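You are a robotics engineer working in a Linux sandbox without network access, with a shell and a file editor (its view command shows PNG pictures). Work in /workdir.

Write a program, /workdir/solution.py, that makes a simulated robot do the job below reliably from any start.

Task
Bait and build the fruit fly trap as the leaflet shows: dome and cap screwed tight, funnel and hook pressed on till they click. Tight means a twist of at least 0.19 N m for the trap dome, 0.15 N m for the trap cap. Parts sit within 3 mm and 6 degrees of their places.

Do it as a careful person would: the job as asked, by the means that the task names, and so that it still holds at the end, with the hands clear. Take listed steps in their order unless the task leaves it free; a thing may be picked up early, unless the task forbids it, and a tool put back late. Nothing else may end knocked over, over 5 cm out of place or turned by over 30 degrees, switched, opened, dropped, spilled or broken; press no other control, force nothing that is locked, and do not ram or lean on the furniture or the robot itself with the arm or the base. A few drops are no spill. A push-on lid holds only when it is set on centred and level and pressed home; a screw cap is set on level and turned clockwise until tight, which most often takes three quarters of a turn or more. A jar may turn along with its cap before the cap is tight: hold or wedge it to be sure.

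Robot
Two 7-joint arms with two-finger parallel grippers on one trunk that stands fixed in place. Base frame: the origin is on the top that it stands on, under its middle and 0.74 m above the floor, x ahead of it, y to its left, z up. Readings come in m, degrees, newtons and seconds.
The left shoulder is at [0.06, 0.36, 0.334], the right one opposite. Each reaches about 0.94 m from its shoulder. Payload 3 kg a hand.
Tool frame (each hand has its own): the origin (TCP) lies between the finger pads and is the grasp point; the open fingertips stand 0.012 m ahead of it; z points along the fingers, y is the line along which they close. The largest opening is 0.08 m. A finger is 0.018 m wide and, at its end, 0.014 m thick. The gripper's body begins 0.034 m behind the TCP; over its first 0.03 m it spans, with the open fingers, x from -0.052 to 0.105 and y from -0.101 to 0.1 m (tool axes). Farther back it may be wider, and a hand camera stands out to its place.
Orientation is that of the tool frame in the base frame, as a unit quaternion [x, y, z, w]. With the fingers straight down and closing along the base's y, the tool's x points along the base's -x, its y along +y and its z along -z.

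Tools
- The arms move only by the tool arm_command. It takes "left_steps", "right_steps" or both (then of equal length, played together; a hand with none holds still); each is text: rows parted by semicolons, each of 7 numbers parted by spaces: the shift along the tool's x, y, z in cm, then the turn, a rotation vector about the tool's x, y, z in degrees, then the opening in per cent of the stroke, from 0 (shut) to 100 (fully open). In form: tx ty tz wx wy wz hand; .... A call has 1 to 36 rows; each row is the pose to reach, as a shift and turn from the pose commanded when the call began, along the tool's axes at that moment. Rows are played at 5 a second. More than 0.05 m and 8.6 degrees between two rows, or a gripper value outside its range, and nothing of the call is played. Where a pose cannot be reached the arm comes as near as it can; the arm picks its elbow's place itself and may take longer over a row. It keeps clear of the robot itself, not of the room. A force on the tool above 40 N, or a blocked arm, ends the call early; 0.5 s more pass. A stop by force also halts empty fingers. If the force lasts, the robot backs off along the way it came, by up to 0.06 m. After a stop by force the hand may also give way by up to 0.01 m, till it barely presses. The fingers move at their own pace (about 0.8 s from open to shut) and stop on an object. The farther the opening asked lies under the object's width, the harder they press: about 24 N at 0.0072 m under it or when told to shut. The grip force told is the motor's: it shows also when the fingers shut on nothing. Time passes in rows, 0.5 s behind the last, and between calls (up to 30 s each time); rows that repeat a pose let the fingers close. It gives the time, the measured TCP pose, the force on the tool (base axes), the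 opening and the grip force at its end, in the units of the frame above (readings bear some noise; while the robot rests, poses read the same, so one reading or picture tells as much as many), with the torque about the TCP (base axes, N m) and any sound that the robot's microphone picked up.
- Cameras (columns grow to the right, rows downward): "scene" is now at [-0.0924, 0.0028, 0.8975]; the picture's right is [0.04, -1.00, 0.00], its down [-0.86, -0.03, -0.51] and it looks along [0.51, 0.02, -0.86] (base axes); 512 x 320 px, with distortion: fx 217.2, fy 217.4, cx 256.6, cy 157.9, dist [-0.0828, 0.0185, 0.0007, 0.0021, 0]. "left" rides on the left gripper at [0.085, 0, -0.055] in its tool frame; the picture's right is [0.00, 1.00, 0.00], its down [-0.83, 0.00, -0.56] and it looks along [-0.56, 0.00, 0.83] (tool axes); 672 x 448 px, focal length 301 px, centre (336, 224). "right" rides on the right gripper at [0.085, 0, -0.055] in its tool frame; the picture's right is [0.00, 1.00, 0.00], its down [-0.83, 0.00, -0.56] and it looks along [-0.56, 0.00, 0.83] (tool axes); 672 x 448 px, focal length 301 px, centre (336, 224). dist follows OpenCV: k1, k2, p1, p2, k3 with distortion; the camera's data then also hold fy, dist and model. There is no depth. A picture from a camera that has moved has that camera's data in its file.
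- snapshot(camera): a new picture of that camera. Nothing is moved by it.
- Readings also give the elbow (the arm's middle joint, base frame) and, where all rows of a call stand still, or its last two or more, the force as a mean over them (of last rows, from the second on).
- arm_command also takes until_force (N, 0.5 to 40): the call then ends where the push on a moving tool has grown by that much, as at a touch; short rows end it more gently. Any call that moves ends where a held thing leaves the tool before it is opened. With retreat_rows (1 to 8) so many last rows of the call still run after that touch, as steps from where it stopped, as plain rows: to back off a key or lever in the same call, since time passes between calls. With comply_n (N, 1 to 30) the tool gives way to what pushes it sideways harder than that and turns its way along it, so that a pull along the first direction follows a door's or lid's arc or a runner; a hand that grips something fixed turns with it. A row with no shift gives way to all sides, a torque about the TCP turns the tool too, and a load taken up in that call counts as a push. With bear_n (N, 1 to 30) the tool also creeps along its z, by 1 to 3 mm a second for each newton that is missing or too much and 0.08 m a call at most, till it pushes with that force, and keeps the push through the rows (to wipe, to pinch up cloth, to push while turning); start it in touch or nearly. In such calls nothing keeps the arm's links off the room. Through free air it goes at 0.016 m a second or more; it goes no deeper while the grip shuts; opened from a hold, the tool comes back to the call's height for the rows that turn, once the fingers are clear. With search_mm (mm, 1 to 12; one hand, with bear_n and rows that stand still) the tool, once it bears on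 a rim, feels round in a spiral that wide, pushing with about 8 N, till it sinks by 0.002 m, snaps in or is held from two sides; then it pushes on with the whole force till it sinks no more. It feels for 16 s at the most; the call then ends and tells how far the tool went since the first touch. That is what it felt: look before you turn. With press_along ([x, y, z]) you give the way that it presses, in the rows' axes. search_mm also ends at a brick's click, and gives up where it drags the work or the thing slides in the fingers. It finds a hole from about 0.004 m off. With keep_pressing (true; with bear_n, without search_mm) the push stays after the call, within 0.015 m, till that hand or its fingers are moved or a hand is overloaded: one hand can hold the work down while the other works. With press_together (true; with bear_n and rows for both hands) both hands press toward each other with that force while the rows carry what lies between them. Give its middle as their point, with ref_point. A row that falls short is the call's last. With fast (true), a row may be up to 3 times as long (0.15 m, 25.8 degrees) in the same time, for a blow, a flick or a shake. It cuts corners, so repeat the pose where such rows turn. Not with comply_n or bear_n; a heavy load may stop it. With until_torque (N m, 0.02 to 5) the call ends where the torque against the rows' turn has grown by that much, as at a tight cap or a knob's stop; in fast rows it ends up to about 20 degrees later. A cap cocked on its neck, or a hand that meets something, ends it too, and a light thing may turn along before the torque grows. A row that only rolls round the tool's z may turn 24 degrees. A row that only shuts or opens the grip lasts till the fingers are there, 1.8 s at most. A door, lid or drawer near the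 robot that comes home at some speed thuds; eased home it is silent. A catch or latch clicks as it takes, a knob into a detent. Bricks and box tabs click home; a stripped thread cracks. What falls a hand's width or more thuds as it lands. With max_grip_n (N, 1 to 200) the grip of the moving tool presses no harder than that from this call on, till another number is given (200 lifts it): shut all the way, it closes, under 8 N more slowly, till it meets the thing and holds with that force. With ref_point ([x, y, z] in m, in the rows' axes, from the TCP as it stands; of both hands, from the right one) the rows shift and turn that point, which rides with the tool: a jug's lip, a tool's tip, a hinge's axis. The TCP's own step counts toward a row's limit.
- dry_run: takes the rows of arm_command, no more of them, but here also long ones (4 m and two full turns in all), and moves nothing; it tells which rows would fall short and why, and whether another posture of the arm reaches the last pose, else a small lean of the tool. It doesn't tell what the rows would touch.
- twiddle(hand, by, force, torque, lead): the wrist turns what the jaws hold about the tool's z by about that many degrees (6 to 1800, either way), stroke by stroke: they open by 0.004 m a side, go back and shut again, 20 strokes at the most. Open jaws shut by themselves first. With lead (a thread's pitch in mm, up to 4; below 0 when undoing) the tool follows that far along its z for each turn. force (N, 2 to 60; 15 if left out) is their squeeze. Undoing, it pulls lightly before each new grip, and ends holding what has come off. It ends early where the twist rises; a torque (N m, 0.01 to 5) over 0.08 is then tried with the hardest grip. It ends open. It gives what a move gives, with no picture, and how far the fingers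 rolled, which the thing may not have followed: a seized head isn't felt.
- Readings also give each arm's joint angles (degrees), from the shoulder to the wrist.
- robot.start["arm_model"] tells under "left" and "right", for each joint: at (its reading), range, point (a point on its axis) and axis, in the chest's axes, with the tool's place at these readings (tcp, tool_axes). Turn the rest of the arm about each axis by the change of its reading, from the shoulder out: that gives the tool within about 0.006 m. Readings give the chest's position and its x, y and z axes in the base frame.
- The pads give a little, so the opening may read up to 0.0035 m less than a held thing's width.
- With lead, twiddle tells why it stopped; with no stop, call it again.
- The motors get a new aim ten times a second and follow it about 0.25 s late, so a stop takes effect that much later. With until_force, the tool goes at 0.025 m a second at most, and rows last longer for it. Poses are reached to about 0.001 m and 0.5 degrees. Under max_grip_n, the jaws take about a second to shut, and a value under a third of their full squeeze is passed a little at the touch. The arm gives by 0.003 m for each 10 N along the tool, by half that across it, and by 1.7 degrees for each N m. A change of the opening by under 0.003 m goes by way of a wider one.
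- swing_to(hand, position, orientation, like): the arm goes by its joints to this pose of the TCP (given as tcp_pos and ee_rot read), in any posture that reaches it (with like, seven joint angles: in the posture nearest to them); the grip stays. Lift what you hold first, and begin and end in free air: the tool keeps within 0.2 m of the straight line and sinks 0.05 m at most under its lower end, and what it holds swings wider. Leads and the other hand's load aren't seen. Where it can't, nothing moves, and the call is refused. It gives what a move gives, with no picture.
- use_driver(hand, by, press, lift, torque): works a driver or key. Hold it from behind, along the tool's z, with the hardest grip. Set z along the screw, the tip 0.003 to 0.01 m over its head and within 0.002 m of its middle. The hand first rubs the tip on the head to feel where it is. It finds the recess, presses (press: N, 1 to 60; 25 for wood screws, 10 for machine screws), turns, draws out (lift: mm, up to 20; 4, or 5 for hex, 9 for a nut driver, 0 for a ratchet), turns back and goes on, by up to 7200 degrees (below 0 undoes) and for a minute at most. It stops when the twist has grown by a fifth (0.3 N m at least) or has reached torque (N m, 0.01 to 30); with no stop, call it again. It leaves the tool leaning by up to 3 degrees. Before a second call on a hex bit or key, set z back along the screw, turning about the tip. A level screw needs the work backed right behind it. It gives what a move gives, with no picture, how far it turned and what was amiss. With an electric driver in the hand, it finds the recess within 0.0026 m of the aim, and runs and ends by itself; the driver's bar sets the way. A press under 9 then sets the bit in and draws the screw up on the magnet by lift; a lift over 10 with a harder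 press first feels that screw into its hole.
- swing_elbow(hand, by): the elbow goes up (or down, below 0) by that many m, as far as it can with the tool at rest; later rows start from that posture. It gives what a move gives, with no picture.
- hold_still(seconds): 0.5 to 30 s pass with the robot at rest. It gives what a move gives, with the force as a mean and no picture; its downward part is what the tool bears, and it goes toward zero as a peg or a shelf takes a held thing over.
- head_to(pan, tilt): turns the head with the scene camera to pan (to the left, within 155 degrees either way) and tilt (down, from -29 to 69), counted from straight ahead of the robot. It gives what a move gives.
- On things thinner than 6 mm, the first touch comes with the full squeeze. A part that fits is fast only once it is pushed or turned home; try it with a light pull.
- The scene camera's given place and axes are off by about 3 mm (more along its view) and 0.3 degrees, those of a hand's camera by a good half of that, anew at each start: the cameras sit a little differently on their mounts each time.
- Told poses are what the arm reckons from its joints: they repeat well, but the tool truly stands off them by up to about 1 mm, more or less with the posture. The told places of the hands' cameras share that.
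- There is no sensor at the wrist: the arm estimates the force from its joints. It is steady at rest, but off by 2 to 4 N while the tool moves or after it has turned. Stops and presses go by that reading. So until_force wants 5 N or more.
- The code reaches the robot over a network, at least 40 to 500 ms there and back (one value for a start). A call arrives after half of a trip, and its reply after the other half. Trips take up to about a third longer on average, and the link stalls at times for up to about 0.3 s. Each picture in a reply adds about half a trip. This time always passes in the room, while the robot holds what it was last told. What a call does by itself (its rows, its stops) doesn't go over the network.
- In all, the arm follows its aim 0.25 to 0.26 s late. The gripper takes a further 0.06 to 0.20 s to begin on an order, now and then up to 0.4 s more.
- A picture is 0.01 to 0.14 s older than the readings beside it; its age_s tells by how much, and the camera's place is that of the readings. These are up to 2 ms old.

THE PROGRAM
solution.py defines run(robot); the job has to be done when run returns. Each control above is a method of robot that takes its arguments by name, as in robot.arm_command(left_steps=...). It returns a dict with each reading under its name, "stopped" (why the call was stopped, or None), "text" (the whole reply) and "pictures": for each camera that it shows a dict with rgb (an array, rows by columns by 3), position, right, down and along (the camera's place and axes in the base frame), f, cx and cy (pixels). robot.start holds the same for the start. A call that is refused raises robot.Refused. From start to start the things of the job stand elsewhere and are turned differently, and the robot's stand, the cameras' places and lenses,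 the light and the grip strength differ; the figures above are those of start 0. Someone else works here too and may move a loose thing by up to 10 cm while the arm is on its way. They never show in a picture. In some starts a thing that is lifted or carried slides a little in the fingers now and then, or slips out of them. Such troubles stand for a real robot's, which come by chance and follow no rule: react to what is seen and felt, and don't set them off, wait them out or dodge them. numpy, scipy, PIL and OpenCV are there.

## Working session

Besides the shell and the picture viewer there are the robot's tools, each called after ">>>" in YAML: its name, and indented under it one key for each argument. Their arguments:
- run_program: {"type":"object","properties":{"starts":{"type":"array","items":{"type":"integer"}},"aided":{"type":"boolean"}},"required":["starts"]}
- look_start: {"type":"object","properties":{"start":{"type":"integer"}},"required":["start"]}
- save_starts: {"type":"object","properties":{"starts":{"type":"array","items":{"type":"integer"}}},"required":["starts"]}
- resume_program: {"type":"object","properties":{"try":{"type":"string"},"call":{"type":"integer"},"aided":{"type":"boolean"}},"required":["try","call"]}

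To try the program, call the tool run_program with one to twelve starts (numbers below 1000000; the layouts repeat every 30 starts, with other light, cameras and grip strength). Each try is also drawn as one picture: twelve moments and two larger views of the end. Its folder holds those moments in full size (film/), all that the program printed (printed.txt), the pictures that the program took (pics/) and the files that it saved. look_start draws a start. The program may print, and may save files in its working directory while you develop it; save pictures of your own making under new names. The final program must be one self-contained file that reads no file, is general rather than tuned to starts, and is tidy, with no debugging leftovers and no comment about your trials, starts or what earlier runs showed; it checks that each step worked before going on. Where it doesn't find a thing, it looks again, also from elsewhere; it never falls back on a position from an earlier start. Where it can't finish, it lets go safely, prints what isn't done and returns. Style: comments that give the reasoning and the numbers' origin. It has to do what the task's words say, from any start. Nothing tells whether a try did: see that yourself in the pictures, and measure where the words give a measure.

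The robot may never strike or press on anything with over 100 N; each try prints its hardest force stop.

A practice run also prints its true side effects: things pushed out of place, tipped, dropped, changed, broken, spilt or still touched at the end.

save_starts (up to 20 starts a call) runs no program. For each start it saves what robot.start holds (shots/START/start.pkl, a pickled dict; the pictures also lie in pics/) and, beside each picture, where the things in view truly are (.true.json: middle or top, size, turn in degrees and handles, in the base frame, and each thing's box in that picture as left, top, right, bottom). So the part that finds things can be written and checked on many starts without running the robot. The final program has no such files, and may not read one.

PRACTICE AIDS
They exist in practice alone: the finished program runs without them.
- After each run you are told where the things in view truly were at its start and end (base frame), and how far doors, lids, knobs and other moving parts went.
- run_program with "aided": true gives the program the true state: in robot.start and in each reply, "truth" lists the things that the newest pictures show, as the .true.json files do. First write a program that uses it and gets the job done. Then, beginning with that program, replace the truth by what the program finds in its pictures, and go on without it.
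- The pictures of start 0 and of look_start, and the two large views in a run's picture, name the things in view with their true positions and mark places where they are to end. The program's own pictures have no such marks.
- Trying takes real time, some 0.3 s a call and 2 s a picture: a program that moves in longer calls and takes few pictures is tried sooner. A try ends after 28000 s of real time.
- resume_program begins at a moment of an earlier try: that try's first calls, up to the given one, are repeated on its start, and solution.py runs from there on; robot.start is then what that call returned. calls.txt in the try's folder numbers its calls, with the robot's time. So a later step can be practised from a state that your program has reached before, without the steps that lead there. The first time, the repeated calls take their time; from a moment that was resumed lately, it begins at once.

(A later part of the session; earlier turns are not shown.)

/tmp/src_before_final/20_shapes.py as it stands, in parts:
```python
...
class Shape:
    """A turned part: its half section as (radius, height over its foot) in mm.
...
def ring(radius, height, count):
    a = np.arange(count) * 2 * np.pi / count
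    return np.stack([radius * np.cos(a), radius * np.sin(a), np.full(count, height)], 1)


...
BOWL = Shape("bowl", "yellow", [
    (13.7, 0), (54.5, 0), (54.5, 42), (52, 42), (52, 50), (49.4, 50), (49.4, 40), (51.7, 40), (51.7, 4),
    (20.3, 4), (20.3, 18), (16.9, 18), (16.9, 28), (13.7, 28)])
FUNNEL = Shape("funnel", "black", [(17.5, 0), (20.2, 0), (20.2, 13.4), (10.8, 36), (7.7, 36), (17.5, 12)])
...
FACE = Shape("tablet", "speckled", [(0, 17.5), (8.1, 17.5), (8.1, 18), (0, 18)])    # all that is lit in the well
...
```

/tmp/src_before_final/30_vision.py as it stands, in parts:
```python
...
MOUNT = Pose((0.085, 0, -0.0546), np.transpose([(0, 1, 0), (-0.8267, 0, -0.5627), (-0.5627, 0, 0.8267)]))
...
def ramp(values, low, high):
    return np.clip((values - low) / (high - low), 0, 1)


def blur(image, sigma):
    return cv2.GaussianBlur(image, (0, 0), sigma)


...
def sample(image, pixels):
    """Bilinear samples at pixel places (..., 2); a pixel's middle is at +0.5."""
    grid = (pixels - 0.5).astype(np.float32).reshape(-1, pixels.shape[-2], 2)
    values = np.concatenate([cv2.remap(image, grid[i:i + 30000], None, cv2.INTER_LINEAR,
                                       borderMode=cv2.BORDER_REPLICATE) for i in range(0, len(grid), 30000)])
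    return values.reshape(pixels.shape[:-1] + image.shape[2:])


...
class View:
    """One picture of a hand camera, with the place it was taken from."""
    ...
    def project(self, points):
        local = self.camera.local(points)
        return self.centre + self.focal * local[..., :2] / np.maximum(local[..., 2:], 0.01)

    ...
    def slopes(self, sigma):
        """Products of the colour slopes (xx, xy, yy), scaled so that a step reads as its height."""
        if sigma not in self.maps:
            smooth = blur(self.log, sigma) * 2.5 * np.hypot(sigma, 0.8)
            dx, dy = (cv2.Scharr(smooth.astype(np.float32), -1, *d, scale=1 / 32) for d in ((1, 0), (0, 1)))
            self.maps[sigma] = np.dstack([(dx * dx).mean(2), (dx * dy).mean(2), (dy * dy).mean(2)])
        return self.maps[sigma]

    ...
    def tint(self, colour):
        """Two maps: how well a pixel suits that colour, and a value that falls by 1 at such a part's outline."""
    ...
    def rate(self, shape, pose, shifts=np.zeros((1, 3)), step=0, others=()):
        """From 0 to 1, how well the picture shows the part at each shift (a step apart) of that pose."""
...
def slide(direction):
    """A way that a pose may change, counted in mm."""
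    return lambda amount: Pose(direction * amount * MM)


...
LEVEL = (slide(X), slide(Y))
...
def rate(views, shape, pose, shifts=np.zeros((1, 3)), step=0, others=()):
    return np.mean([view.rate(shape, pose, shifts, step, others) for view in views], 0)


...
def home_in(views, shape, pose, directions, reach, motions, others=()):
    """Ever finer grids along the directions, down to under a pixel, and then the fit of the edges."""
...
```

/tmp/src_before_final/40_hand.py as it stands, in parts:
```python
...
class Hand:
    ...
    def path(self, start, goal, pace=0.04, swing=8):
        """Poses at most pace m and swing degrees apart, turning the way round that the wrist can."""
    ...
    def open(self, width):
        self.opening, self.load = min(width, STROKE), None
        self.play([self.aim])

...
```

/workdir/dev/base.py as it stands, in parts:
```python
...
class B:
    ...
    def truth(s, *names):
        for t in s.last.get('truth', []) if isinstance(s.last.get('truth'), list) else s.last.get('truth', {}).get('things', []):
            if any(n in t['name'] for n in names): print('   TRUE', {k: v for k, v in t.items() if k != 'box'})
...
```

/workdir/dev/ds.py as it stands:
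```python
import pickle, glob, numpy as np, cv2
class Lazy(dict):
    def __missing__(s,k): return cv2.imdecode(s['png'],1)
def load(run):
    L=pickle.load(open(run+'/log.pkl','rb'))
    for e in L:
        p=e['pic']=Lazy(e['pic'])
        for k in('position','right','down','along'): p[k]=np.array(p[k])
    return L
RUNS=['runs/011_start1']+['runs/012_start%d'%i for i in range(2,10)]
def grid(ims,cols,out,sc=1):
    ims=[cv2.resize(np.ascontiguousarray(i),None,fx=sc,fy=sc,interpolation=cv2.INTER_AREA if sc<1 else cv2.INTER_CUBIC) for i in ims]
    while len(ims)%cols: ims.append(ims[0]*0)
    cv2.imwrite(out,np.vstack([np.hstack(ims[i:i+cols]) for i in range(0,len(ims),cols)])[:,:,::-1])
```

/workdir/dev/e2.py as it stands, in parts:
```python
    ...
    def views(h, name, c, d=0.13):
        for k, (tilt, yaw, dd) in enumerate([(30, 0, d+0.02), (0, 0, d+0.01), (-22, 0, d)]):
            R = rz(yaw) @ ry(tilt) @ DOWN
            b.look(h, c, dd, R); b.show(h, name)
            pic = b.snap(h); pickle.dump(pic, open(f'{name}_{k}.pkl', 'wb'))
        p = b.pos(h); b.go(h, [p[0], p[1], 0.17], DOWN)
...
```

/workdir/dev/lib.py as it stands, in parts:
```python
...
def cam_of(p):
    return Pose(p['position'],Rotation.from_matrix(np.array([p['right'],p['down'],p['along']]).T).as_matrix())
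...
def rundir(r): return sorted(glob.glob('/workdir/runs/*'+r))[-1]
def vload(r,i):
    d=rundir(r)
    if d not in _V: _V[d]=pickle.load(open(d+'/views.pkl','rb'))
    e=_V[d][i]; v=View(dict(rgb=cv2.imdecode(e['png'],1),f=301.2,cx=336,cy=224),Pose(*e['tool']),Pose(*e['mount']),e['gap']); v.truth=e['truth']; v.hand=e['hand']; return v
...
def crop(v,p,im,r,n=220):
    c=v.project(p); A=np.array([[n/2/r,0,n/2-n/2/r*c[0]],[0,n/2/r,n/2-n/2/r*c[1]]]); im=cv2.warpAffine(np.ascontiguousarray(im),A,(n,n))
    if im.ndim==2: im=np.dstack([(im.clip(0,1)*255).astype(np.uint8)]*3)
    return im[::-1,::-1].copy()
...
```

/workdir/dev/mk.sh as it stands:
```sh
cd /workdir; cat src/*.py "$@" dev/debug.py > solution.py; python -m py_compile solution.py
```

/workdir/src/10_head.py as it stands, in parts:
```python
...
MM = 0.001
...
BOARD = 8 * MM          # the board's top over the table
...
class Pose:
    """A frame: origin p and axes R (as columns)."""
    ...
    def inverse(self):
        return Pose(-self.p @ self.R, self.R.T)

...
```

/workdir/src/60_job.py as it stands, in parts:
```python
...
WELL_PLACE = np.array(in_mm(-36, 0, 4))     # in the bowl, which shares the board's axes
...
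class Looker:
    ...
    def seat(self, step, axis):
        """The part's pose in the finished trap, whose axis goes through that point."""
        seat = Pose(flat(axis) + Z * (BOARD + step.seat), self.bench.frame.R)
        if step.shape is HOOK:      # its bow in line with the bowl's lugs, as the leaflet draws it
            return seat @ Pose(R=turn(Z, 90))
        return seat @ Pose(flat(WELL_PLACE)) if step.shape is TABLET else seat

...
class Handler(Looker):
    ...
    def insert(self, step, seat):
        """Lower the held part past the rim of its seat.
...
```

```bash
cd /workdir; cp solution.py /tmp/final_v1.py; sh dev/mk.sh; ls runs/042_start97 runs/042_start97/pics | head -30; cat dev/lib.py dev/see.py
```

```text
runs/042_start97:
calls.txt
film
film.png
pics
printed.txt
solution.py

runs/042_start97/pics:
000_left.json
000_left.png
000_right.json
000_right.png
000_scene.json
000_scene.png
007_left.json
007_left.png
009_right.json
009_right.png
016_right.json
016_right.png
019_right.json
019_right.png
023_right.json
023_right.png
028_right.json
028_right.png
036_right.json
036_right.png
041_right.json
import sys,glob,time,os; sys.path.insert(0,'/workdir/dev')
from ds import *
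for f in sorted(glob.glob('/workdir/src/[1-8]*.py')): exec(compile(open(f).read(),f,'exec'))
np.set_printoptions(precision=2,suppress=True,linewidth=170)
def tool_of(e): 
    h=e['hand']; rd=e['read']; return Pose(rd[h+'_tcp_pos'],Rotation.from_quat(rd[h+'_ee_rot']).as_matrix())
def cam_of(p):
    return Pose(p['position'],Rotation.from_matrix(np.array([p['right'],p['down'],p['along']]).T).as_matrix())
def view_of(e,mount=MOUNT,src='tcp'):
    T=tool_of(e) if src=='tcp' else cam_of(e['pic'])@MOUNT.inverse()
    return View(e['pic'],T,mount,e['read'][e['hand']+'_finger_gap'])
def overlay(v,items,sc=3,pad=12,gam=0.65,size=None,others=()):
    ds=[v.draw(s,p,others) for s,p in items]; px=np.vstack([v.project(p(s.corners)) for s,p in items])
    c=(px.min(0)+px.max(0))/2; r=(px.max(0)-px.min(0)).max()/2+pad
    if size: sc=size/(2*r)
    n=size or int(2*r*sc)
    A=np.array([[sc,0,n/2-sc*c[0]+(sc-1)/2],[0,sc,n/2-sc*c[1]+(sc-1)/2]])
    im=cv2.warpAffine((255*(v.rgb/255.)**gam).astype(np.uint8),A,(n,n),flags=cv2.INTER_CUBIC)
    for d in ds:
        for q,o in zip(v.project(d.points),d.outline):
            q=(q-c)*sc+n/2; cv2.circle(im,(int(q[0]),int(q[1])),1,(255,0,255) if o else (0,255,255),-1)
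    return im[::-1,::-1].copy()
SH=dict(bowl=BOWL,funnel=FUNNEL,tablet=TABLET,dome=DOME,basket=BASKET,stick=STICK,cap=CAP,hook=HOOK)
def mounts(r,L):
    f=r+'/mounts.pkl'
    if not os.path.exists(f):
        M={}
        for h in('left','right'):
            E=[e for e in L if e['tag']=='calib' and e['hand']==h]; V=[view_of(e) for e in E]; P=[]
            for v in V:
                p=Pose((.345,.04,.008))
                p=home_in([v],BOWL,p,(X,Y,Z),.006,(*LEVEL,slide(Z)))[1]
                P.append(p)
            m,b=calibrate(V,BOWL,P); m,b=calibrate(V,BOWL,[refine([v],BOWL,b) for v in V]); M[h]=(m.p,m.R)
        pickle.dump(M,open(f,'wb'))
    return {h:Pose(*m) for h,m in pickle.load(open(f,'rb')).items()}
def true_pose(e,n):
    t=e['truth'][n]; return Pose((*t['centre'][:2],t['foot_top_z'][0]),turn(Z,t['yaw']+180))
def DEBUG(*a): pass
_V={}
def rundir(r): return sorted(glob.glob('/workdir/runs/*'+r))[-1]
def vload(r,i):
    d=rundir(r)
    if d not in _V: _V[d]=pickle.load(open(d+'/views.pkl','rb'))
    e=_V[d][i]; v=View(dict(rgb=cv2.imdecode(e['png'],1),f=301.2,cx=336,cy=224),Pose(*e['tool']),Pose(*e['mount']),e['gap']); v.truth=e['truth']; v.hand=e['hand']; return v
NAMES = dict(bowl='trap bowl', funnel='entry funnel', tablet='yeast tablet', dome='trap dome', basket='lure basket', stick='lure stick', cap='trap cap', hook='hanging hook')
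def tp(v,n):
    t=v.truth[NAMES[n]]; return Pose(np.array(t['centre'])-SH[n].middle,turn(Z,t['yaw']+180))
def vidx(r,pat):
    import re
    return [int(l.split()[1][1:]) for l in open(rundir(r)+'/debug.txt') if re.search(pat,l)]
def crop(v,p,im,r,n=220):
    c=v.project(p); A=np.array([[n/2/r,0,n/2-n/2/r*c[0]],[0,n/2/r,n/2-n/2/r*c[1]]]); im=cv2.warpAffine(np.ascontiguousarray(im),A,(n,n))
    if im.ndim==2: im=np.dstack([(im.clip(0,1)*255).astype(np.uint8)]*3)
    return im[::-1,::-1].copy()
class FakeRobot:
    Refused=RuntimeError
    start={f'{s}_{k}':v for s in('left','right') for k,v in (('tcp_pos',[.4,.2*(1 if s=='left' else -1),.25]),('ee_rot',[0,1,0,0]),('finger_gap',.08))}
    def dry_run(s,**k): return dict(text='every row is in reach')
def fake(n,side='right'):
    b=Builder(FakeRobot()); b.bench=Bench(Pose((.345,.04,BOARD))); b.hand=b.hands[side=='right']
    home=dict(funnel=(.305,.2),tablet=(.405,.2),dome=(.385,.33),cap=(.325,-.21),basket=(.305,-.11),stick=(.405,-.11),hook=(.425,-.23))
    for i,s in enumerate(STEPS):
        h=Pose((*home[s.shape.name],BOARD),turn(Z,90))
        b.bench.things[s.shape]=b.seat(s,b.bench.frame.p) if i<n else h
        if i<n: b.built.append(s.shape)
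        if s.shape in HOLDERS: b.bench.things[HOLDERS[s.shape]]=h
    return b
from lib import *
ims=[]
for a in sys.argv[2:]:
    v=vload(sys.argv[1],int(a)); im=(255*(v.rgb[::-1,::-1]/255)**.8).astype(np.uint8).copy(); cv2.putText(im,a,(5,25),0,.8,(255,255,0),2); ims.append(im)
n=len(ims); grid(ims,min(n,3 if n!=4 else 2),'/tmp/a.png',1 if n<3 else .75)
```

>>> run_program:
  starts: [97]
  aided: true

```text
start 97: the program ran to its end; ended at 657 s after 395 calls; force stops 0; side effects: none; picture: runs/043_start97/film.png
truly, at the start (base frame, m): lure basket middle [0.305, -0.11, 0.033], turned -90.0 degrees; lure stick middle [0.405, -0.11, 0.031], turned -90.0 degrees; entry funnel middle [0.305, 0.2, 0.026], turned -90.0 degrees; trap dome middle [0.385, 0.33, 0.052], turned -90.0 degrees; trap cap middle [0.325, -0.21, 0.027], turned -90.0 degrees; hanging hook middle [0.425, -0.23, 0.051], turned -90.0 degrees; fly trap leaflet middle [0.639, 0.029, 0.133], turned -89.0 degrees; trap bowl middle [0.345, 0.04, 0.033], turned -90.0 degrees; fly trap board middle [0.345, 0.04, 0.01], turned -90.0 degrees; orange t-shirt middle [0.644, 0.674, 0.05], its own corners (two of the hem, then the upper outer ends) [[0.741, 0.631, 0.006], [0.709, 0.649, 0.005], [0.74, 0.714, 0.034], [0.739, 0.7, 0.008]], the middle of its top edge [0.587, 0.694, 0.085], 12% lying open
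truly, at the end (base frame, m): yeast tablet middle [0.309, 0.042, 0.021], turned -73.0 degrees; entry funnel middle [0.345, 0.04, 0.044], turned -91.0 degrees; trap dome middle [0.345, 0.04, 0.094], turned 0.0 degrees; trap cap middle [0.345, 0.04, 0.147], turned 176.0 degrees; hanging hook middle [0.345, 0.04, 0.197], turned -91.0 degrees; folded orange t-shirt middle [0.344, 0.658, 0.029], turned -89.0 degrees; folded orange t-shirt middle [0.338, 0.663, 0.01], turned -91.0 degrees; orange t-shirt middle [0.644, 0.674, 0.05], its own corners (two of the hem, then the upper outer ends) [[0.741, 0.631, 0.006], [0.709, 0.649, 0.005], [0.74, 0.714, 0.034], [0.739, 0.7, 0.008]], the middle of its top edge [0.587, 0.694, 0.085], 12% lying open; laundry tub middle [0.639, 0.68, 0.04], turned -90.0 degrees
```

```bash
cd /workdir; grep -E "tablet|PRINT" runs/043_start97/debug.txt | grep -vE "dry|scan|unw" | cut -c1-200 | head -20; echo; grep -h "seated tablet" runs/0{35,37,40}_*/debug.txt | cut -c1-150 | awk '{print $6}' | sort | tr '\n' ' '; echo; sed -n 50,110p runs/042_start97/calls.txt | cut -c1-100; cat runs/042_start97/pics/041_right.json; ls runs/042_start97/pics/*.png | xargs -n1 basename | head -40 | tr '\n' ' '
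```

```text
8 v1 9s survey tablet 0.77 [406.8 199.5   8. ] ERR[ 1.8 -0.5  0. ]
53 v9 99s PRINT The funnel is in place.
57 v10 105s over tablet 0.74 [403.8 200.4   8. ] ERR[-1.2  0.4  0. ] yaw -15.00 pitch 20.00 48.00
63 v11 112s at tablet 0.72 [403.9 200.3   8. ] ERR[-1.1  0.3  0. ] [ 0.1 -0.1  0. ]
67 v12 119s held tablet 0.95 [307.   41.2  75.8] ERR[-1.1  0.3 -0.2] [0, 0, 0]
88 v15 149s seated tablet 0.37 [308.1  39.8  11.9] ERR[ 0.1 -0.2 -0.1] [ 0.1 -0.9 -0.1] 0.00
88 v15 149s PRINT The tablet is in place.
184 v23 310s PRINT The dome is in place.
215 v28 355s PRINT The basket is in place.
246 v33 400s PRINT The stick is in place.
332 v38 541s PRINT The cap is in place.
390 v48 642s PRINT The hook is in place.
390 v48 642s PRINT The trap is baited and built.

0.00 0.33 0.37 0.37 0.39 0.41 0.44 0.45 0.46 0.47 0.47 0.48 0.48 0.48 0.48 0.49 0.50 0.50 0.51 0.52 0.52 0.53 0.53 0.53 0.54 0.54 0.55 0.56 0.57 0.59 0.60 0.62 0.64 0.65 0.67 0.68 
50 97.1 s arm_command
51 97.2 s snapshot
52 98.9 s dry_run
53 100.5 s arm_command
54 102.6 s arm_command
55 102.7 s snapshot
56 104.2 s arm_command
57 105.2 s arm_command
58 106.2 s arm_command
59 107.2 s arm_command
60 109.5 s arm_command
61 109.6 s snapshot
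62 112.0 s arm_command
63 113.5 s arm_command
64 117.1 s arm_command
65 117.2 s snapshot
66 118.4 s arm_command
67 123.0 s arm_command
68 124.2 s arm_command
69 125.2 s arm_command
70 126.3 s arm_command
71 127.4 s arm_command
72 128.4 s arm_command
73 129.7 s arm_command
74 131.0 s arm_command
75 133.2 s arm_command
76 134.3 s arm_command
77 135.7 s arm_command
78 135.8 s dry_run
79 137.7 s arm_command
80 137.8 s snapshot
81 138.0 s dry_run
82 142.1 s arm_command
83 142.2 s snapshot
84 142.4 s dry_run
85 146.5 s arm_command
86 146.6 s snapshot
87 149.5 s arm_command
88 150.3 s arm_command
89 151.3 s arm_command
90 153.3 s arm_command
91 154.8 s arm_command
92 158.6 s swing_to
93 158.8 s dry_run
94 163.4 s arm_command
95 164.6 s arm_command
96 164.7 s snapshot
97 165.0 s dry_run
98 169.0 s arm_command
99 169.1 s snapshot
100 169.4 s dry_run
101 173.4 s arm_command
102 173.6 s snapshot
103 174.2 s dry_run
104 178.9 s arm_command
105 181.7 s arm_command
106 181.8 s snapshot
107 182.1 s dry_run
108 186.1 s arm_command
109 186.2 s snapshot
110 186.4 s dry_run
{"position": [0.2838, -0.0195, 0.1455], "right": [-0.7071, 0.7071, -0.0032], "down": [0.5836, 0.5861, 0.5621], "along": [0.3993, 0.3956, -0.8271], "f": 301.2, "cx": 336.0, "cy": 224.0, "age_s": 0.046}000_left.png 000_right.png 000_scene.png 007_left.png 009_right.png 016_right.png 019_right.png 023_right.png 028_right.png 036_right.png 041_right.png 059_right.png 063_right.png 068_right.png 075_right.png 080_right.png 097_right.png 101_right.png 105_right.png 117_right.png 120_right.png 124_right.png 128_right.png 132_right.png 135_right.png 140_right.png 143_right.png 147_right.png 152_right.png 155_right.png 158_right.png 162_right.png 165_right.png 176_right.png 180_right.png 183_right.png 187_right.png 191_right.png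 194_right.png 198_right.png xargs: basename: terminated by signal 13
```

```bash
cd /workdir/dev; cat >> lib.py <<'EOF'
import json
def pload(r,name,mount,gap=.08):
    d=rundir(r); j=json.load(open(f'{d}/pics/{name}.json')); j['rgb']=cv2.imread(f'{d}/pics/{name}.png')[...,::-1]
    return View(j,cam_of(j)@MOUNT.inverse(),mount,gap)
EOF
cat > /tmp/t.py <<'EOF'
from lib import *
v0=vload('043_start97',15); e=pickle.load(open(rundir('043_start97')+'/views.pkl','rb'))[15]; m=Pose(*e['mount'])
ims=[]
P=np.array([.3083,.041,.030])
for n in '097 101 105 117 120 124 128 132 135 140 143 147 176 180 183'.split():
    v=pload('042_start97',n+'_right',m)
    im=crop(v,P,(255*(v.rgb/255)**.65).astype(np.uint8),45,250); cv2.putText(im,n,(5,20),0,.6,(255,255,255),2); ims.append(im)
for i in (13,14,15):
    v=vload('043_start97',i); ims.append(crop(v,P,(255*(v.rgb/255)**.65).astype(np.uint8),45,250))
grid(ims,6,'/tmp/a.png',1)
EOF
PYTHONPATH=.:$PYTHONPATH python /tmp/t.py
```

```text
(no output)
```

View /tmp/a.png

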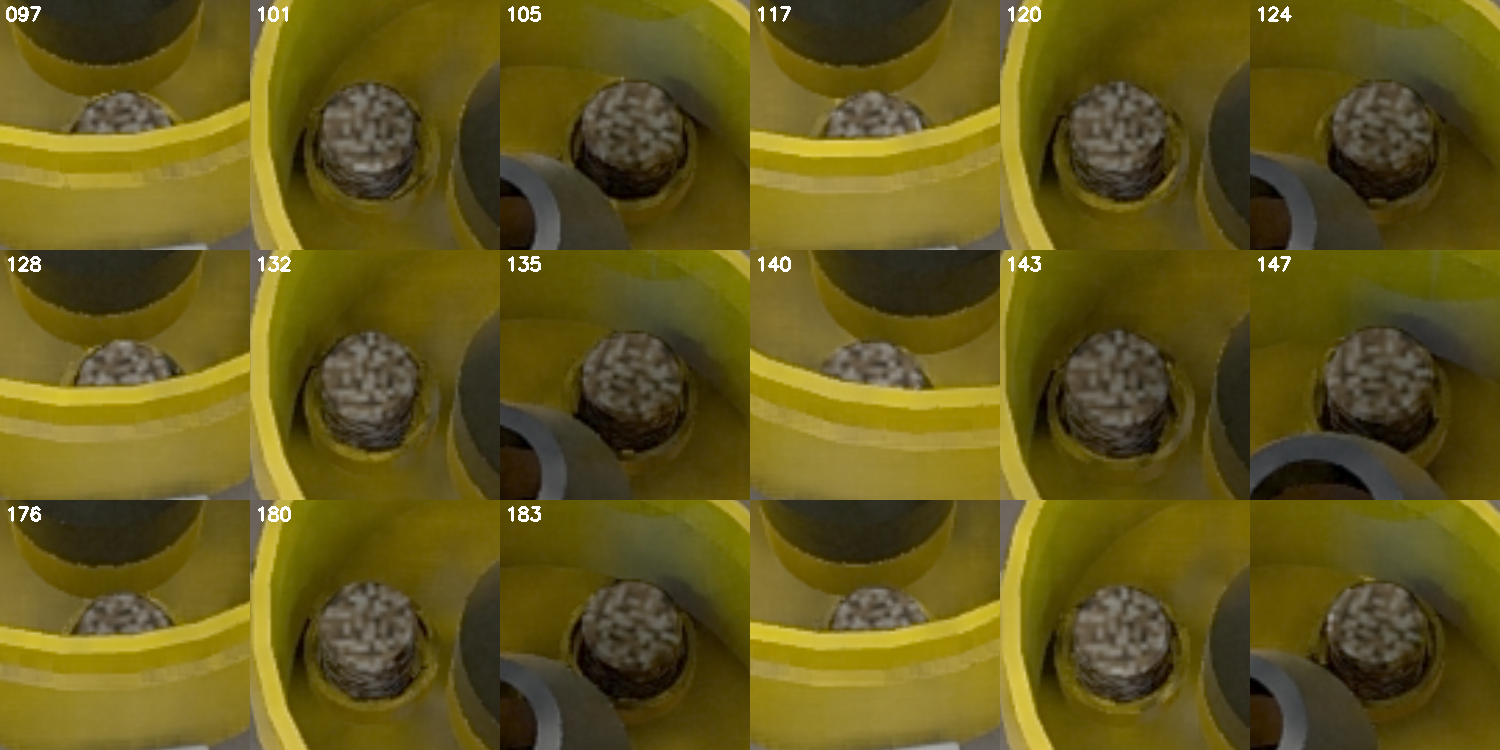

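```bash
cd /workdir/dev; cat > /tmp/wellset.py <<'EOF'
from lib import *
import re
def wellset(batches=('028','035','037','039','040','043')):
    out=[]
    for b in batches:
        for d in sorted(glob.glob(f'/workdir/runs/{b}_*')):
            if not os.path.exists(d+'/views.pkl'): continue
            r=os.path.basename(d)
            for l in open(d+'/debug.txt'):
                if ' seated tablet' in l: out.append((r,int(l.split()[1][1:]),float(l.split()[5])))
    return out
def others_of(v):
    b=Pose((*v.truth['trap bowl']['centre'][:2],BOARD)); return b,[(BOWL,b),(FUNNEL,b+Z*.018)]
EOF
cat > /tmp/t.py <<'EOF'
import sys; sys.path.insert(0,'/tmp')
from wellset import *
import lib
e=pickle.load(open(rundir('043_start97')+'/views.pkl','rb'))[15]; m=Pose(*e['mount'])
b=Pose((.344,.0407,BOARD)); O=[(BOWL,b),(FUNNEL,b+Z*.018)]; seat=b+WELL_PLACE
ims=[]
for ns in ('097 101 105','117 120 124','128 132 135','176 180 183'):
    V=[pload('042_start97',n+'_right',m) for n in ns.split()]
    r,p=home_in(V,FACE,seat,(X,Y,Z),.006,(*LEVEL,slide(Z)),O)
    print(ns,round(r,2),(p.p-seat.p)/MM,[round(float(v.rate(FACE,p,others=O)[0]),2) for v in V])
for v in V:
    P=p(Z*.018)
    r,g,bb=np.moveaxis(np.log(blur(v.rgb,.8)+8),-1,0)
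    ims+= [crop(v,P,(255*(v.rgb/255)**.65).astype(np.uint8),45),crop(v,P,v.tint('speckled')[...,0],45),crop(v,P,v.tint('speckled')[...,1]/4,45),crop(v,P,(g-bb)/2,45)]
grid(ims,4,'/tmp/a.png',1)
print(len(wellset()), [w for w in wellset(['0%02d'%i for i in range(15,44)]) if w[2]<.33])
EOF
PYTHONPATH=.:$PYTHONPATH python /tmp/t.py
```

```text
097 101 105 0.28 [ 0.18  0.56 -1.89] [0.52, 0.31, 0.01]
117 120 124 0.27 [-0.34  0.21 -1.17] [0.58, 0.23, 0.0]
128 132 135 0.29 [ 0.1   0.31 -1.51] [0.68, 0.19, 0.01]
176 180 183 0.3 [-0.35  0.38 -1.35] [0.68, 0.23, 0.0]
54 [('024_start18', 31, 0.0), ('028_start47', 15, 0.32), ('040_start90', 25, 0.0)]
```

View /tmp/a.png

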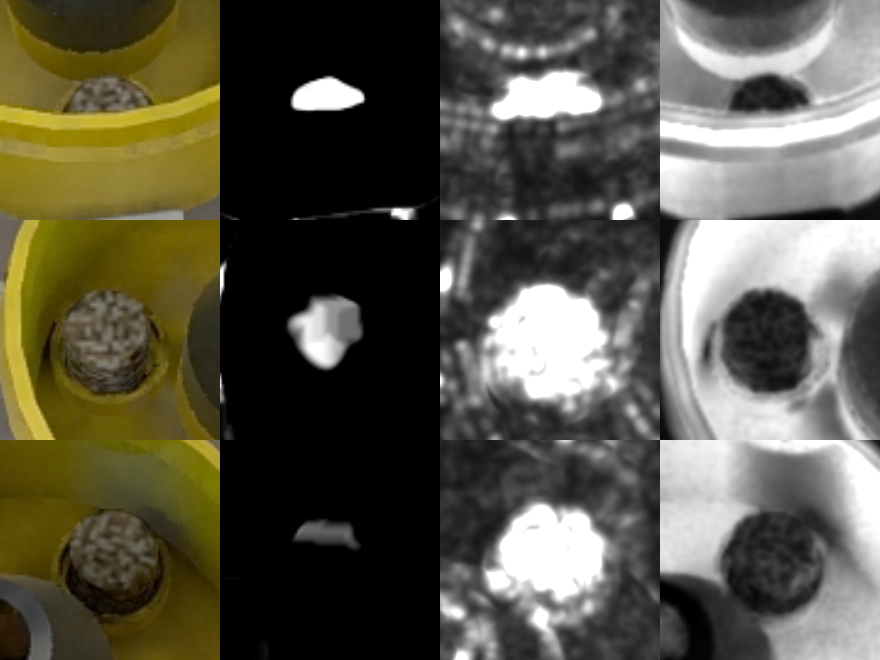

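```bash
cd /workdir/dev; cat > /tmp/t.py <<'EOF'
import sys; sys.path.insert(0,'/tmp')
from wellset import *
old=View.tint
def tint(self,colour):
    if colour.startswith('n') and colour not in self.maps:
        r,g,b=np.moveaxis(np.log(blur(self.rgb,.8)+8),-1,0)
        xx,xy,yy=np.moveaxis(blur(self.slopes(0.6),1.5),-1,0)
        grain=np.sqrt(np.maximum((xx+yy)/2-np.hypot((xx-yy)/2,xy),0))
        maps=ramp(grain,.025,.05)*ramp(g-b,1.0,.7),(b-g)/.5
        self.maps[colour]=np.dstack(maps).astype(np.float32); self.gb=g-b; self.grain=grain
    return old(self,colour)
View.tint=tint
F2=Shape("tablet","n",[(0,17.5),(8.1,17.5),(8.1,18),(0,18)])
F3=Shape("tablet","n",[(0,6),(9,6),(9,17),(8.1,18),(0,18)])
F4=Shape("tablet","n",[(0,17),(8.8,17),(8.8,17.5),(0,17.5)])
for r,i,rt in wellset(['0%02d'%i for i in range(24,44)]):
    V=[vload(r,k) for k in (i-2,i-1,i)]; v=V[-1]
    b,O=others_of(v); seat=b+WELL_PLACE; t=np.array(v.truth['yeast tablet']['centre'])
    o=[]
    for sh in (F2,F3,F4):
        q,p=home_in(V,sh,seat,(X,Y,Z),.006,(*LEVEL,slide(Z)),O); e=(p(Z*.009)-t)/MM; o.append('%.2f xy%.1f z%+.1f'%(q,np.hypot(*e[:2]),e[2]))
    N=[vload(r,k) for k in (2,3,4)]
    neg=['%.2f'%home_in(N,sh,seat,(X,Y,Z),.006,(*LEVEL,slide(Z)),O)[0] for sh in (F2,F3)]
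    pts=ring(.006,0,12)+t+Z*.009
    print(r,i,rt,'|',' | '.join(o),'neg',*neg,'gb %.2f gr %.3f'%(max(sample(v.gb,v.project(pts)).mean() for v in V[1:]),min(sample(v.grain.astype(np.float32),v.project(pts)).mean() for v in V[1:])),flush=True)
    _V=sys.modules['lib']._V; _V.clear()
EOF
PYTHONPATH=.:$PYTHONPATH python /tmp/t.py > /tmp/o.txt; wc -l /tmp/o.txt; sort -k3 -n /tmp/o.txt | head -32; python - <<'EOF'
import re,numpy as np
R=[[float(x) for x in re.findall(r'[-+]?\d+\.\d+',l)] for l in open('/tmp/o.txt')]
R=np.array([r for r in R if r[0]>0.1]); np.set_printoptions(precision=2,suppress=True,linewidth=150)
for f in (np.min,np.median,np.max,np.std): print(f(R,0))
EOF
```

```text
73 /tmp/o.txt
024_start18 31 0.0 | 0.24 xy33.7 z-11.3 | 0.26 xy33.3 z-10.2 | 0.22 xy32.9 z-9.9 neg 0.28 0.06 gb 0.23 gr 0.171
040_start90 25 0.0 | 0.05 xy102.4 z-2.4 | 0.02 xy104.4 z+0.8 | 0.04 xy103.4 z-1.7 neg 0.31 0.17 gb 0.23 gr 0.085
028_start47 15 0.32 | 0.57 xy0.9 z+0.2 | 0.57 xy0.3 z+0.4 | 0.62 xy0.6 z+0.6 neg 0.20 0.11 gb 0.28 gr 0.214
040_start86 15 0.33 | 0.65 xy0.1 z+1.2 | 0.67 xy0.5 z-0.1 | 0.68 xy0.3 z-0.3 neg 0.09 0.22 gb 0.29 gr 0.214
039_start74 69 0.35 | 0.63 xy0.3 z+1.1 | 0.62 xy0.3 z+0.3 | 0.65 xy0.5 z-0.2 neg 0.12 0.09 gb 0.30 gr 0.203
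035_start41 15 0.37 | 0.62 xy1.3 z-0.5 | 0.67 xy1.1 z-0.2 | 0.67 xy0.8 z+0.1 neg 0.07 0.05 gb 0.26 gr 0.121
040_start77 28 0.37 | 0.64 xy0.6 z+1.2 | 0.61 xy0.4 z+0.1 | 0.64 xy0.5 z-0.2 neg 0.15 0.17 gb 0.32 gr 0.164
043_start97 15 0.37 | 0.68 xy0.1 z+0.1 | 0.67 xy0.7 z+0.2 | 0.69 xy0.5 z+0.3 neg 0.02 0.01 gb 0.34 gr 0.185
037_start64 15 0.39 | 0.62 xy0.4 z+0.4 | 0.58 xy0.4 z-0.1 | 0.64 xy0.3 z-0.6 neg 0.10 0.37 gb 0.37 gr 0.191
028_start41 15 0.41 | 0.64 xy1.5 z+0.6 | 0.64 xy0.9 z+0.3 | 0.64 xy1.3 z+0.2 neg 0.03 0.05 gb 0.25 gr 0.130
028_start49 25 0.41 | 0.66 xy1.5 z-0.2 | 0.63 xy1.1 z-0.3 | 0.59 xy0.8 z-0.0 neg 0.14 0.12 gb 0.32 gr 0.137
035_start58 15 0.41 | 0.60 xy1.0 z+0.8 | 0.64 xy1.0 z-0.1 | 0.65 xy1.0 z-0.4 neg 0.14 0.10 gb 0.28 gr 0.153
039_start78 60 0.41 | 0.63 xy0.5 z+1.6 | 0.61 xy0.5 z+0.7 | 0.72 xy0.9 z+0.7 neg 0.22 0.25 gb 0.24 gr 0.150
028_start40 15 0.42 | 0.68 xy0.9 z+0.1 | 0.70 xy0.5 z-0.3 | 0.69 xy0.3 z-0.2 neg 0.01 0.00 gb 0.26 gr 0.179
039_start76 69 0.42 | 0.69 xy0.2 z+0.3 | 0.65 xy0.3 z-0.6 | 0.65 xy0.4 z-0.6 neg 0.13 0.01 gb 0.27 gr 0.213
028_start44 15 0.43 | 0.62 xy0.5 z+0.7 | 0.66 xy0.6 z-0.1 | 0.67 xy0.7 z-0.6 neg 0.03 0.06 gb 0.24 gr 0.177
028_start48 15 0.43 | 0.61 xy0.7 z-0.2 | 0.62 xy0.5 z-0.8 | 0.65 xy0.5 z-0.4 neg 0.06 0.06 gb 0.29 gr 0.167
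028_start43 15 0.44 | 0.60 xy0.3 z-0.5 | 0.65 xy0.4 z-1.0 | 0.65 xy0.6 z-0.4 neg 0.07 0.07 gb 0.35 gr 0.151
037_start66 15 0.44 | 0.64 xy0.5 z+0.2 | 0.66 xy0.4 z+0.6 | 0.65 xy0.5 z+0.5 neg 0.15 0.07 gb 0.28 gr 0.155
035_start57 15 0.45 | 0.71 xy0.6 z+1.1 | 0.70 xy0.7 z+0.1 | 0.71 xy0.8 z+0.1 neg 0.16 0.12 gb 0.27 gr 0.131
040_start91 25 0.46 | 0.60 xy0.3 z+0.5 | 0.55 xy0.8 z-0.5 | 0.59 xy0.9 z+0.2 neg 0.34 0.14 gb 0.32 gr 0.167
028_start45 15 0.47 | 0.60 xy0.8 z+1.0 | 0.58 xy0.3 z+0.9 | 0.60 xy0.3 z+0.7 neg 0.28 0.08 gb 0.31 gr 0.156
035_start26 15 0.47 | 0.65 xy0.8 z+0.2 | 0.69 xy0.7 z-0.6 | 0.72 xy0.6 z-0.9 neg 0.20 0.26 gb 0.26 gr 0.190
037_start67 15 0.47 | 0.63 xy0.5 z-0.3 | 0.64 xy0.4 z-0.2 | 0.67 xy0.6 z-0.3 neg 0.19 0.16 gb 0.31 gr 0.172
035_start29 15 0.48 | 0.62 xy0.7 z+0.1 | 0.64 xy0.3 z-0.3 | 0.68 xy0.4 z-0.3 neg 0.30 0.28 gb 0.30 gr 0.143
035_start60 15 0.48 | 0.63 xy1.2 z+0.9 | 0.67 xy0.8 z+0.2 | 0.71 xy0.8 z-0.3 neg 0.15 0.12 gb 0.25 gr 0.177
037_start65 15 0.48 | 0.63 xy1.0 z-0.4 | 0.71 xy0.2 z-0.1 | 0.71 xy0.3 z-0.4 neg 0.07 0.07 gb 0.22 gr 0.131
037_start72 15 0.48 | 0.65 xy0.6 z+0.7 | 0.68 xy0.3 z+0.0 | 0.67 xy0.4 z-0.0 neg 0.08 0.04 gb 0.23 gr 0.210
039_start63 60 0.48 | 0.61 xy0.1 z+1.0 | 0.63 xy0.7 z-0.1 | 0.75 xy0.7 z-0.5 neg 0.06 0.05 gb 0.20 gr 0.181
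028_start38 15 0.49 | 0.64 xy0.9 z-0.2 | 0.65 xy0.7 z-0.3 | 0.70 xy0.3 z-0.6 neg 0.03 0.04 gb 0.26 gr 0.192
035_start59 15 0.49 | 0.60 xy0.2 z+0.7 | 0.65 xy0.1 z+0.0 | 0.67 xy0.2 z-0.5 neg 0.09 0.15 gb 0.29 gr 0.167
037_start73 15 0.5 | 0.67 xy1.4 z-0.2 | 0.72 xy1.1 z-0.4 | 0.71 xy0.8 z+0.1 neg 0.20 0.23 gb 0.25 gr 0.124
[ 0.32  0.4   0.1  -7.3   0.41  0.1  -4.1   0.42  0.   -2.3   0.01  0.    0.13  0.12]
[ 0.52  0.63  0.7   0.3   0.63  0.7  -0.3   0.65  0.6  -0.3   0.18  0.12  0.27  0.17]
[0.71 0.72 1.6  2.9  0.75 2.4  2.6  0.8  1.5  1.2  0.38 0.4  0.37 0.22]
[0.09 0.09 0.41 1.45 0.09 0.5  1.01 0.09 0.32 0.64 0.09 0.1  0.05 0.03]
```

```bash
cd /workdir/dev; sort -k13 -n /tmp/o.txt | head -9; cat > /tmp/t.py <<'EOF'
import sys; sys.path.insert(0,'/tmp')
from wellset import *
old=View.tint
def tint(self,colour):
    if colour.startswith('n') and colour not in self.maps:
        r,g,b=np.moveaxis(np.log(blur(self.rgb,.8)+8),-1,0)
        xx,xy,yy=np.moveaxis(blur(self.slopes(0.6),1.5),-1,0)
        grain=np.sqrt(np.maximum((xx+yy)/2-np.hypot((xx-yy)/2,xy),0))
        s={'n1':ramp(grain,.03,.08)*ramp(g-b,.9,.6),'n2':ramp(grain,.05,.1)*ramp(g-b,.9,.6),'n3':ramp(grain,.05,.1)*ramp(g-b,.8,.5)}[colour]
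        self.maps[colour]=np.dstack([s,(b-g)/.5]).astype(np.float32)
    return old(self,colour)
View.tint=tint
S=[Shape("tablet",c,[(0,17),(8.8,17),(8.8,17.5),(0,17.5)]) for c in ('n1','n2','n3')]
for r,i,rt in wellset(['0%02d'%i for i in range(24,44)]):
    V=[vload(r,k) for k in (i-2,i-1,i)]; v=V[-1]
    b,O=others_of(v); seat=b+WELL_PLACE; t=np.array(v.truth['yeast tablet']['centre'])
    o=[]
    for sh in S:
        q,p=home_in(V,sh,seat,(X,Y,Z),.006,(*LEVEL,slide(Z)),O); e=(p(Z*.009)-t)/MM; o.append('%.2f xy%.1f z%+.1f'%(q,np.hypot(*e[:2]),e[2]))
    N=[vload(r,k) for k in (2,3,4)]
    neg=['%.2f'%home_in(N,sh,seat,(X,Y,Z),.006,(*LEVEL,slide(Z)),O)[0] for sh in S]
    print(r,i,rt,'|',' | '.join(o),'neg',*neg,flush=True)
    _V=sys.modules['lib']._V; _V.clear()
EOF
PYTHONPATH=.:$PYTHONPATH python /tmp/t.py > /tmp/o.txt; wc -l /tmp/o.txt; sort -k9 -n /tmp/o.txt | head -14; python - <<'EOF'
import re,numpy as np
R=[[float(x) for x in re.findall(r'[-+]?\d+\.\d+',l)] for l in open('/tmp/o.txt') if l[:3]>='028']
R=np.array([r for r in R if r[0]>0.1]); np.set_printoptions(precision=2,suppress=True,linewidth=150)
for f in (np.min,np.median,np.max,np.std): print(f(R,0))
EOF
```

```text
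040_start90 25 0.0 | 0.05 xy102.4 z-2.4 | 0.02 xy104.4 z+0.8 | 0.04 xy103.4 z-1.7 neg 0.31 0.17 gb 0.23 gr 0.085
024_start18 31 0.0 | 0.24 xy33.7 z-11.3 | 0.26 xy33.3 z-10.2 | 0.22 xy32.9 z-9.9 neg 0.28 0.06 gb 0.23 gr 0.171
025_start18 14 0.51 | 0.52 xy0.3 z-7.3 | 0.41 xy2.1 z+0.0 | 0.42 xy0.4 z-1.5 neg 0.29 0.27 gb 0.26 gr 0.170
025_start34 14 0.57 | 0.42 xy0.3 z+2.9 | 0.41 xy1.5 z-1.2 | 0.44 xy0.7 z+0.1 neg 0.11 0.05 gb 0.24 gr 0.162
025_start30 14 0.54 | 0.42 xy0.9 z+0.5 | 0.47 xy2.3 z-1.7 | 0.45 xy1.1 z-1.4 neg 0.16 0.15 gb 0.13 gr 0.181
025_start17 14 0.52 | 0.44 xy0.7 z+2.2 | 0.47 xy0.9 z+1.0 | 0.46 xy1.0 z+0.3 neg 0.19 0.12 gb 0.25 gr 0.155
026_start38 39 0.59 | 0.46 xy1.3 z+1.0 | 0.42 xy1.2 z-1.8 | 0.47 xy0.4 z-0.2 neg 0.32 0.23 gb 0.21 gr 0.201
025_start16 14 0.57 | 0.44 xy1.4 z-0.2 | 0.43 xy0.7 z-3.7 | 0.49 xy1.0 z-1.5 neg 0.26 0.12 gb 0.28 gr 0.190
025_start31 14 0.65 | 0.44 xy0.9 z-0.7 | 0.48 xy0.3 z+0.8 | 0.49 xy0.1 z-2.3 neg 0.20 0.05 gb 0.19 gr 0.156
73 /tmp/o.txt
040_start90 25 0.0 | 0.01 xy103.4 z-1.7 | 0.00 xy105.6 z-0.5 | 0.00 xy105.2 z-0.9 neg 0.12 0.12 0.11
024_start18 31 0.0 | 0.09 xy34.6 z+3.6 | 0.03 xy34.3 z+8.3 | 0.02 xy34.3 z+8.1 neg 0.18 0.00 0.00
025_start18 14 0.51 | 0.42 xy0.4 z-1.5 | 0.42 xy0.4 z-1.5 | 0.42 xy0.4 z-1.5 neg 0.17 0.00 0.00
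025_start34 14 0.57 | 0.42 xy0.7 z+1.6 | 0.42 xy0.7 z+1.6 | 0.42 xy0.7 z+1.6 neg 0.00 0.04 0.03
025_start30 14 0.54 | 0.45 xy1.1 z-1.4 | 0.45 xy1.1 z-1.4 | 0.45 xy1.1 z-1.4 neg 0.00 0.00 0.01
025_start17 14 0.52 | 0.46 xy1.0 z+0.3 | 0.46 xy1.0 z+0.3 | 0.46 xy1.0 z+0.3 neg 0.13 0.13 0.12
025_start19 14 0.61 | 0.47 xy1.5 z-0.2 | 0.46 xy1.5 z-0.2 | 0.45 xy1.5 z-0.2 neg 0.09 0.22 0.00
025_start37 14 0.64 | 0.46 xy0.2 z-0.3 | 0.46 xy0.8 z+0.2 | 0.45 xy0.8 z+0.3 neg 0.09 0.13 0.08
025_start16 14 0.57 | 0.47 xy1.0 z-1.6 | 0.47 xy1.0 z-1.6 | 0.47 xy1.0 z-1.6 neg 0.03 0.03 0.02
025_start32 14 0.63 | 0.47 xy0.8 z-1.7 | 0.47 xy0.8 z-1.7 | 0.47 xy0.8 z-1.7 neg 0.10 0.10 0.02
026_start38 39 0.59 | 0.47 xy0.4 z-0.2 | 0.47 xy0.4 z-0.2 | 0.47 xy0.4 z-0.2 neg 0.01 0.01 0.01
025_start33 14 0.61 | 0.48 xy0.4 z-1.1 | 0.48 xy0.4 z-1.1 | 0.48 xy0.4 z-1.1 neg 0.20 0.00 0.09
025_start35 14 0.58 | 0.49 xy1.4 z-0.3 | 0.48 xy1.4 z-0.3 | 0.49 xy1.3 z-0.3 neg 0.11 0.10 0.05
027_start39 37 0.56 | 0.51 xy0.5 z-2.3 | 0.48 xy0.5 z-2.3 | 0.47 xy0.5 z-2.3 neg 0.04 0.09 0.06
[ 0.32  0.59  0.   -1.1   0.59  0.   -1.1   0.59  0.   -1.1   0.    0.    0.  ]
[ 0.48  0.68  0.6  -0.3   0.68  0.6  -0.3   0.68  0.6  -0.3   0.04  0.03  0.03]
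[0.68 0.8  1.3  0.7  0.8  1.3  0.7  0.8  1.3  0.7  0.18 0.2  0.12]
[0.09 0.05 0.27 0.43 0.05 0.27 0.43 0.05 0.28 0.43 0.05 0.04 0.03]
```

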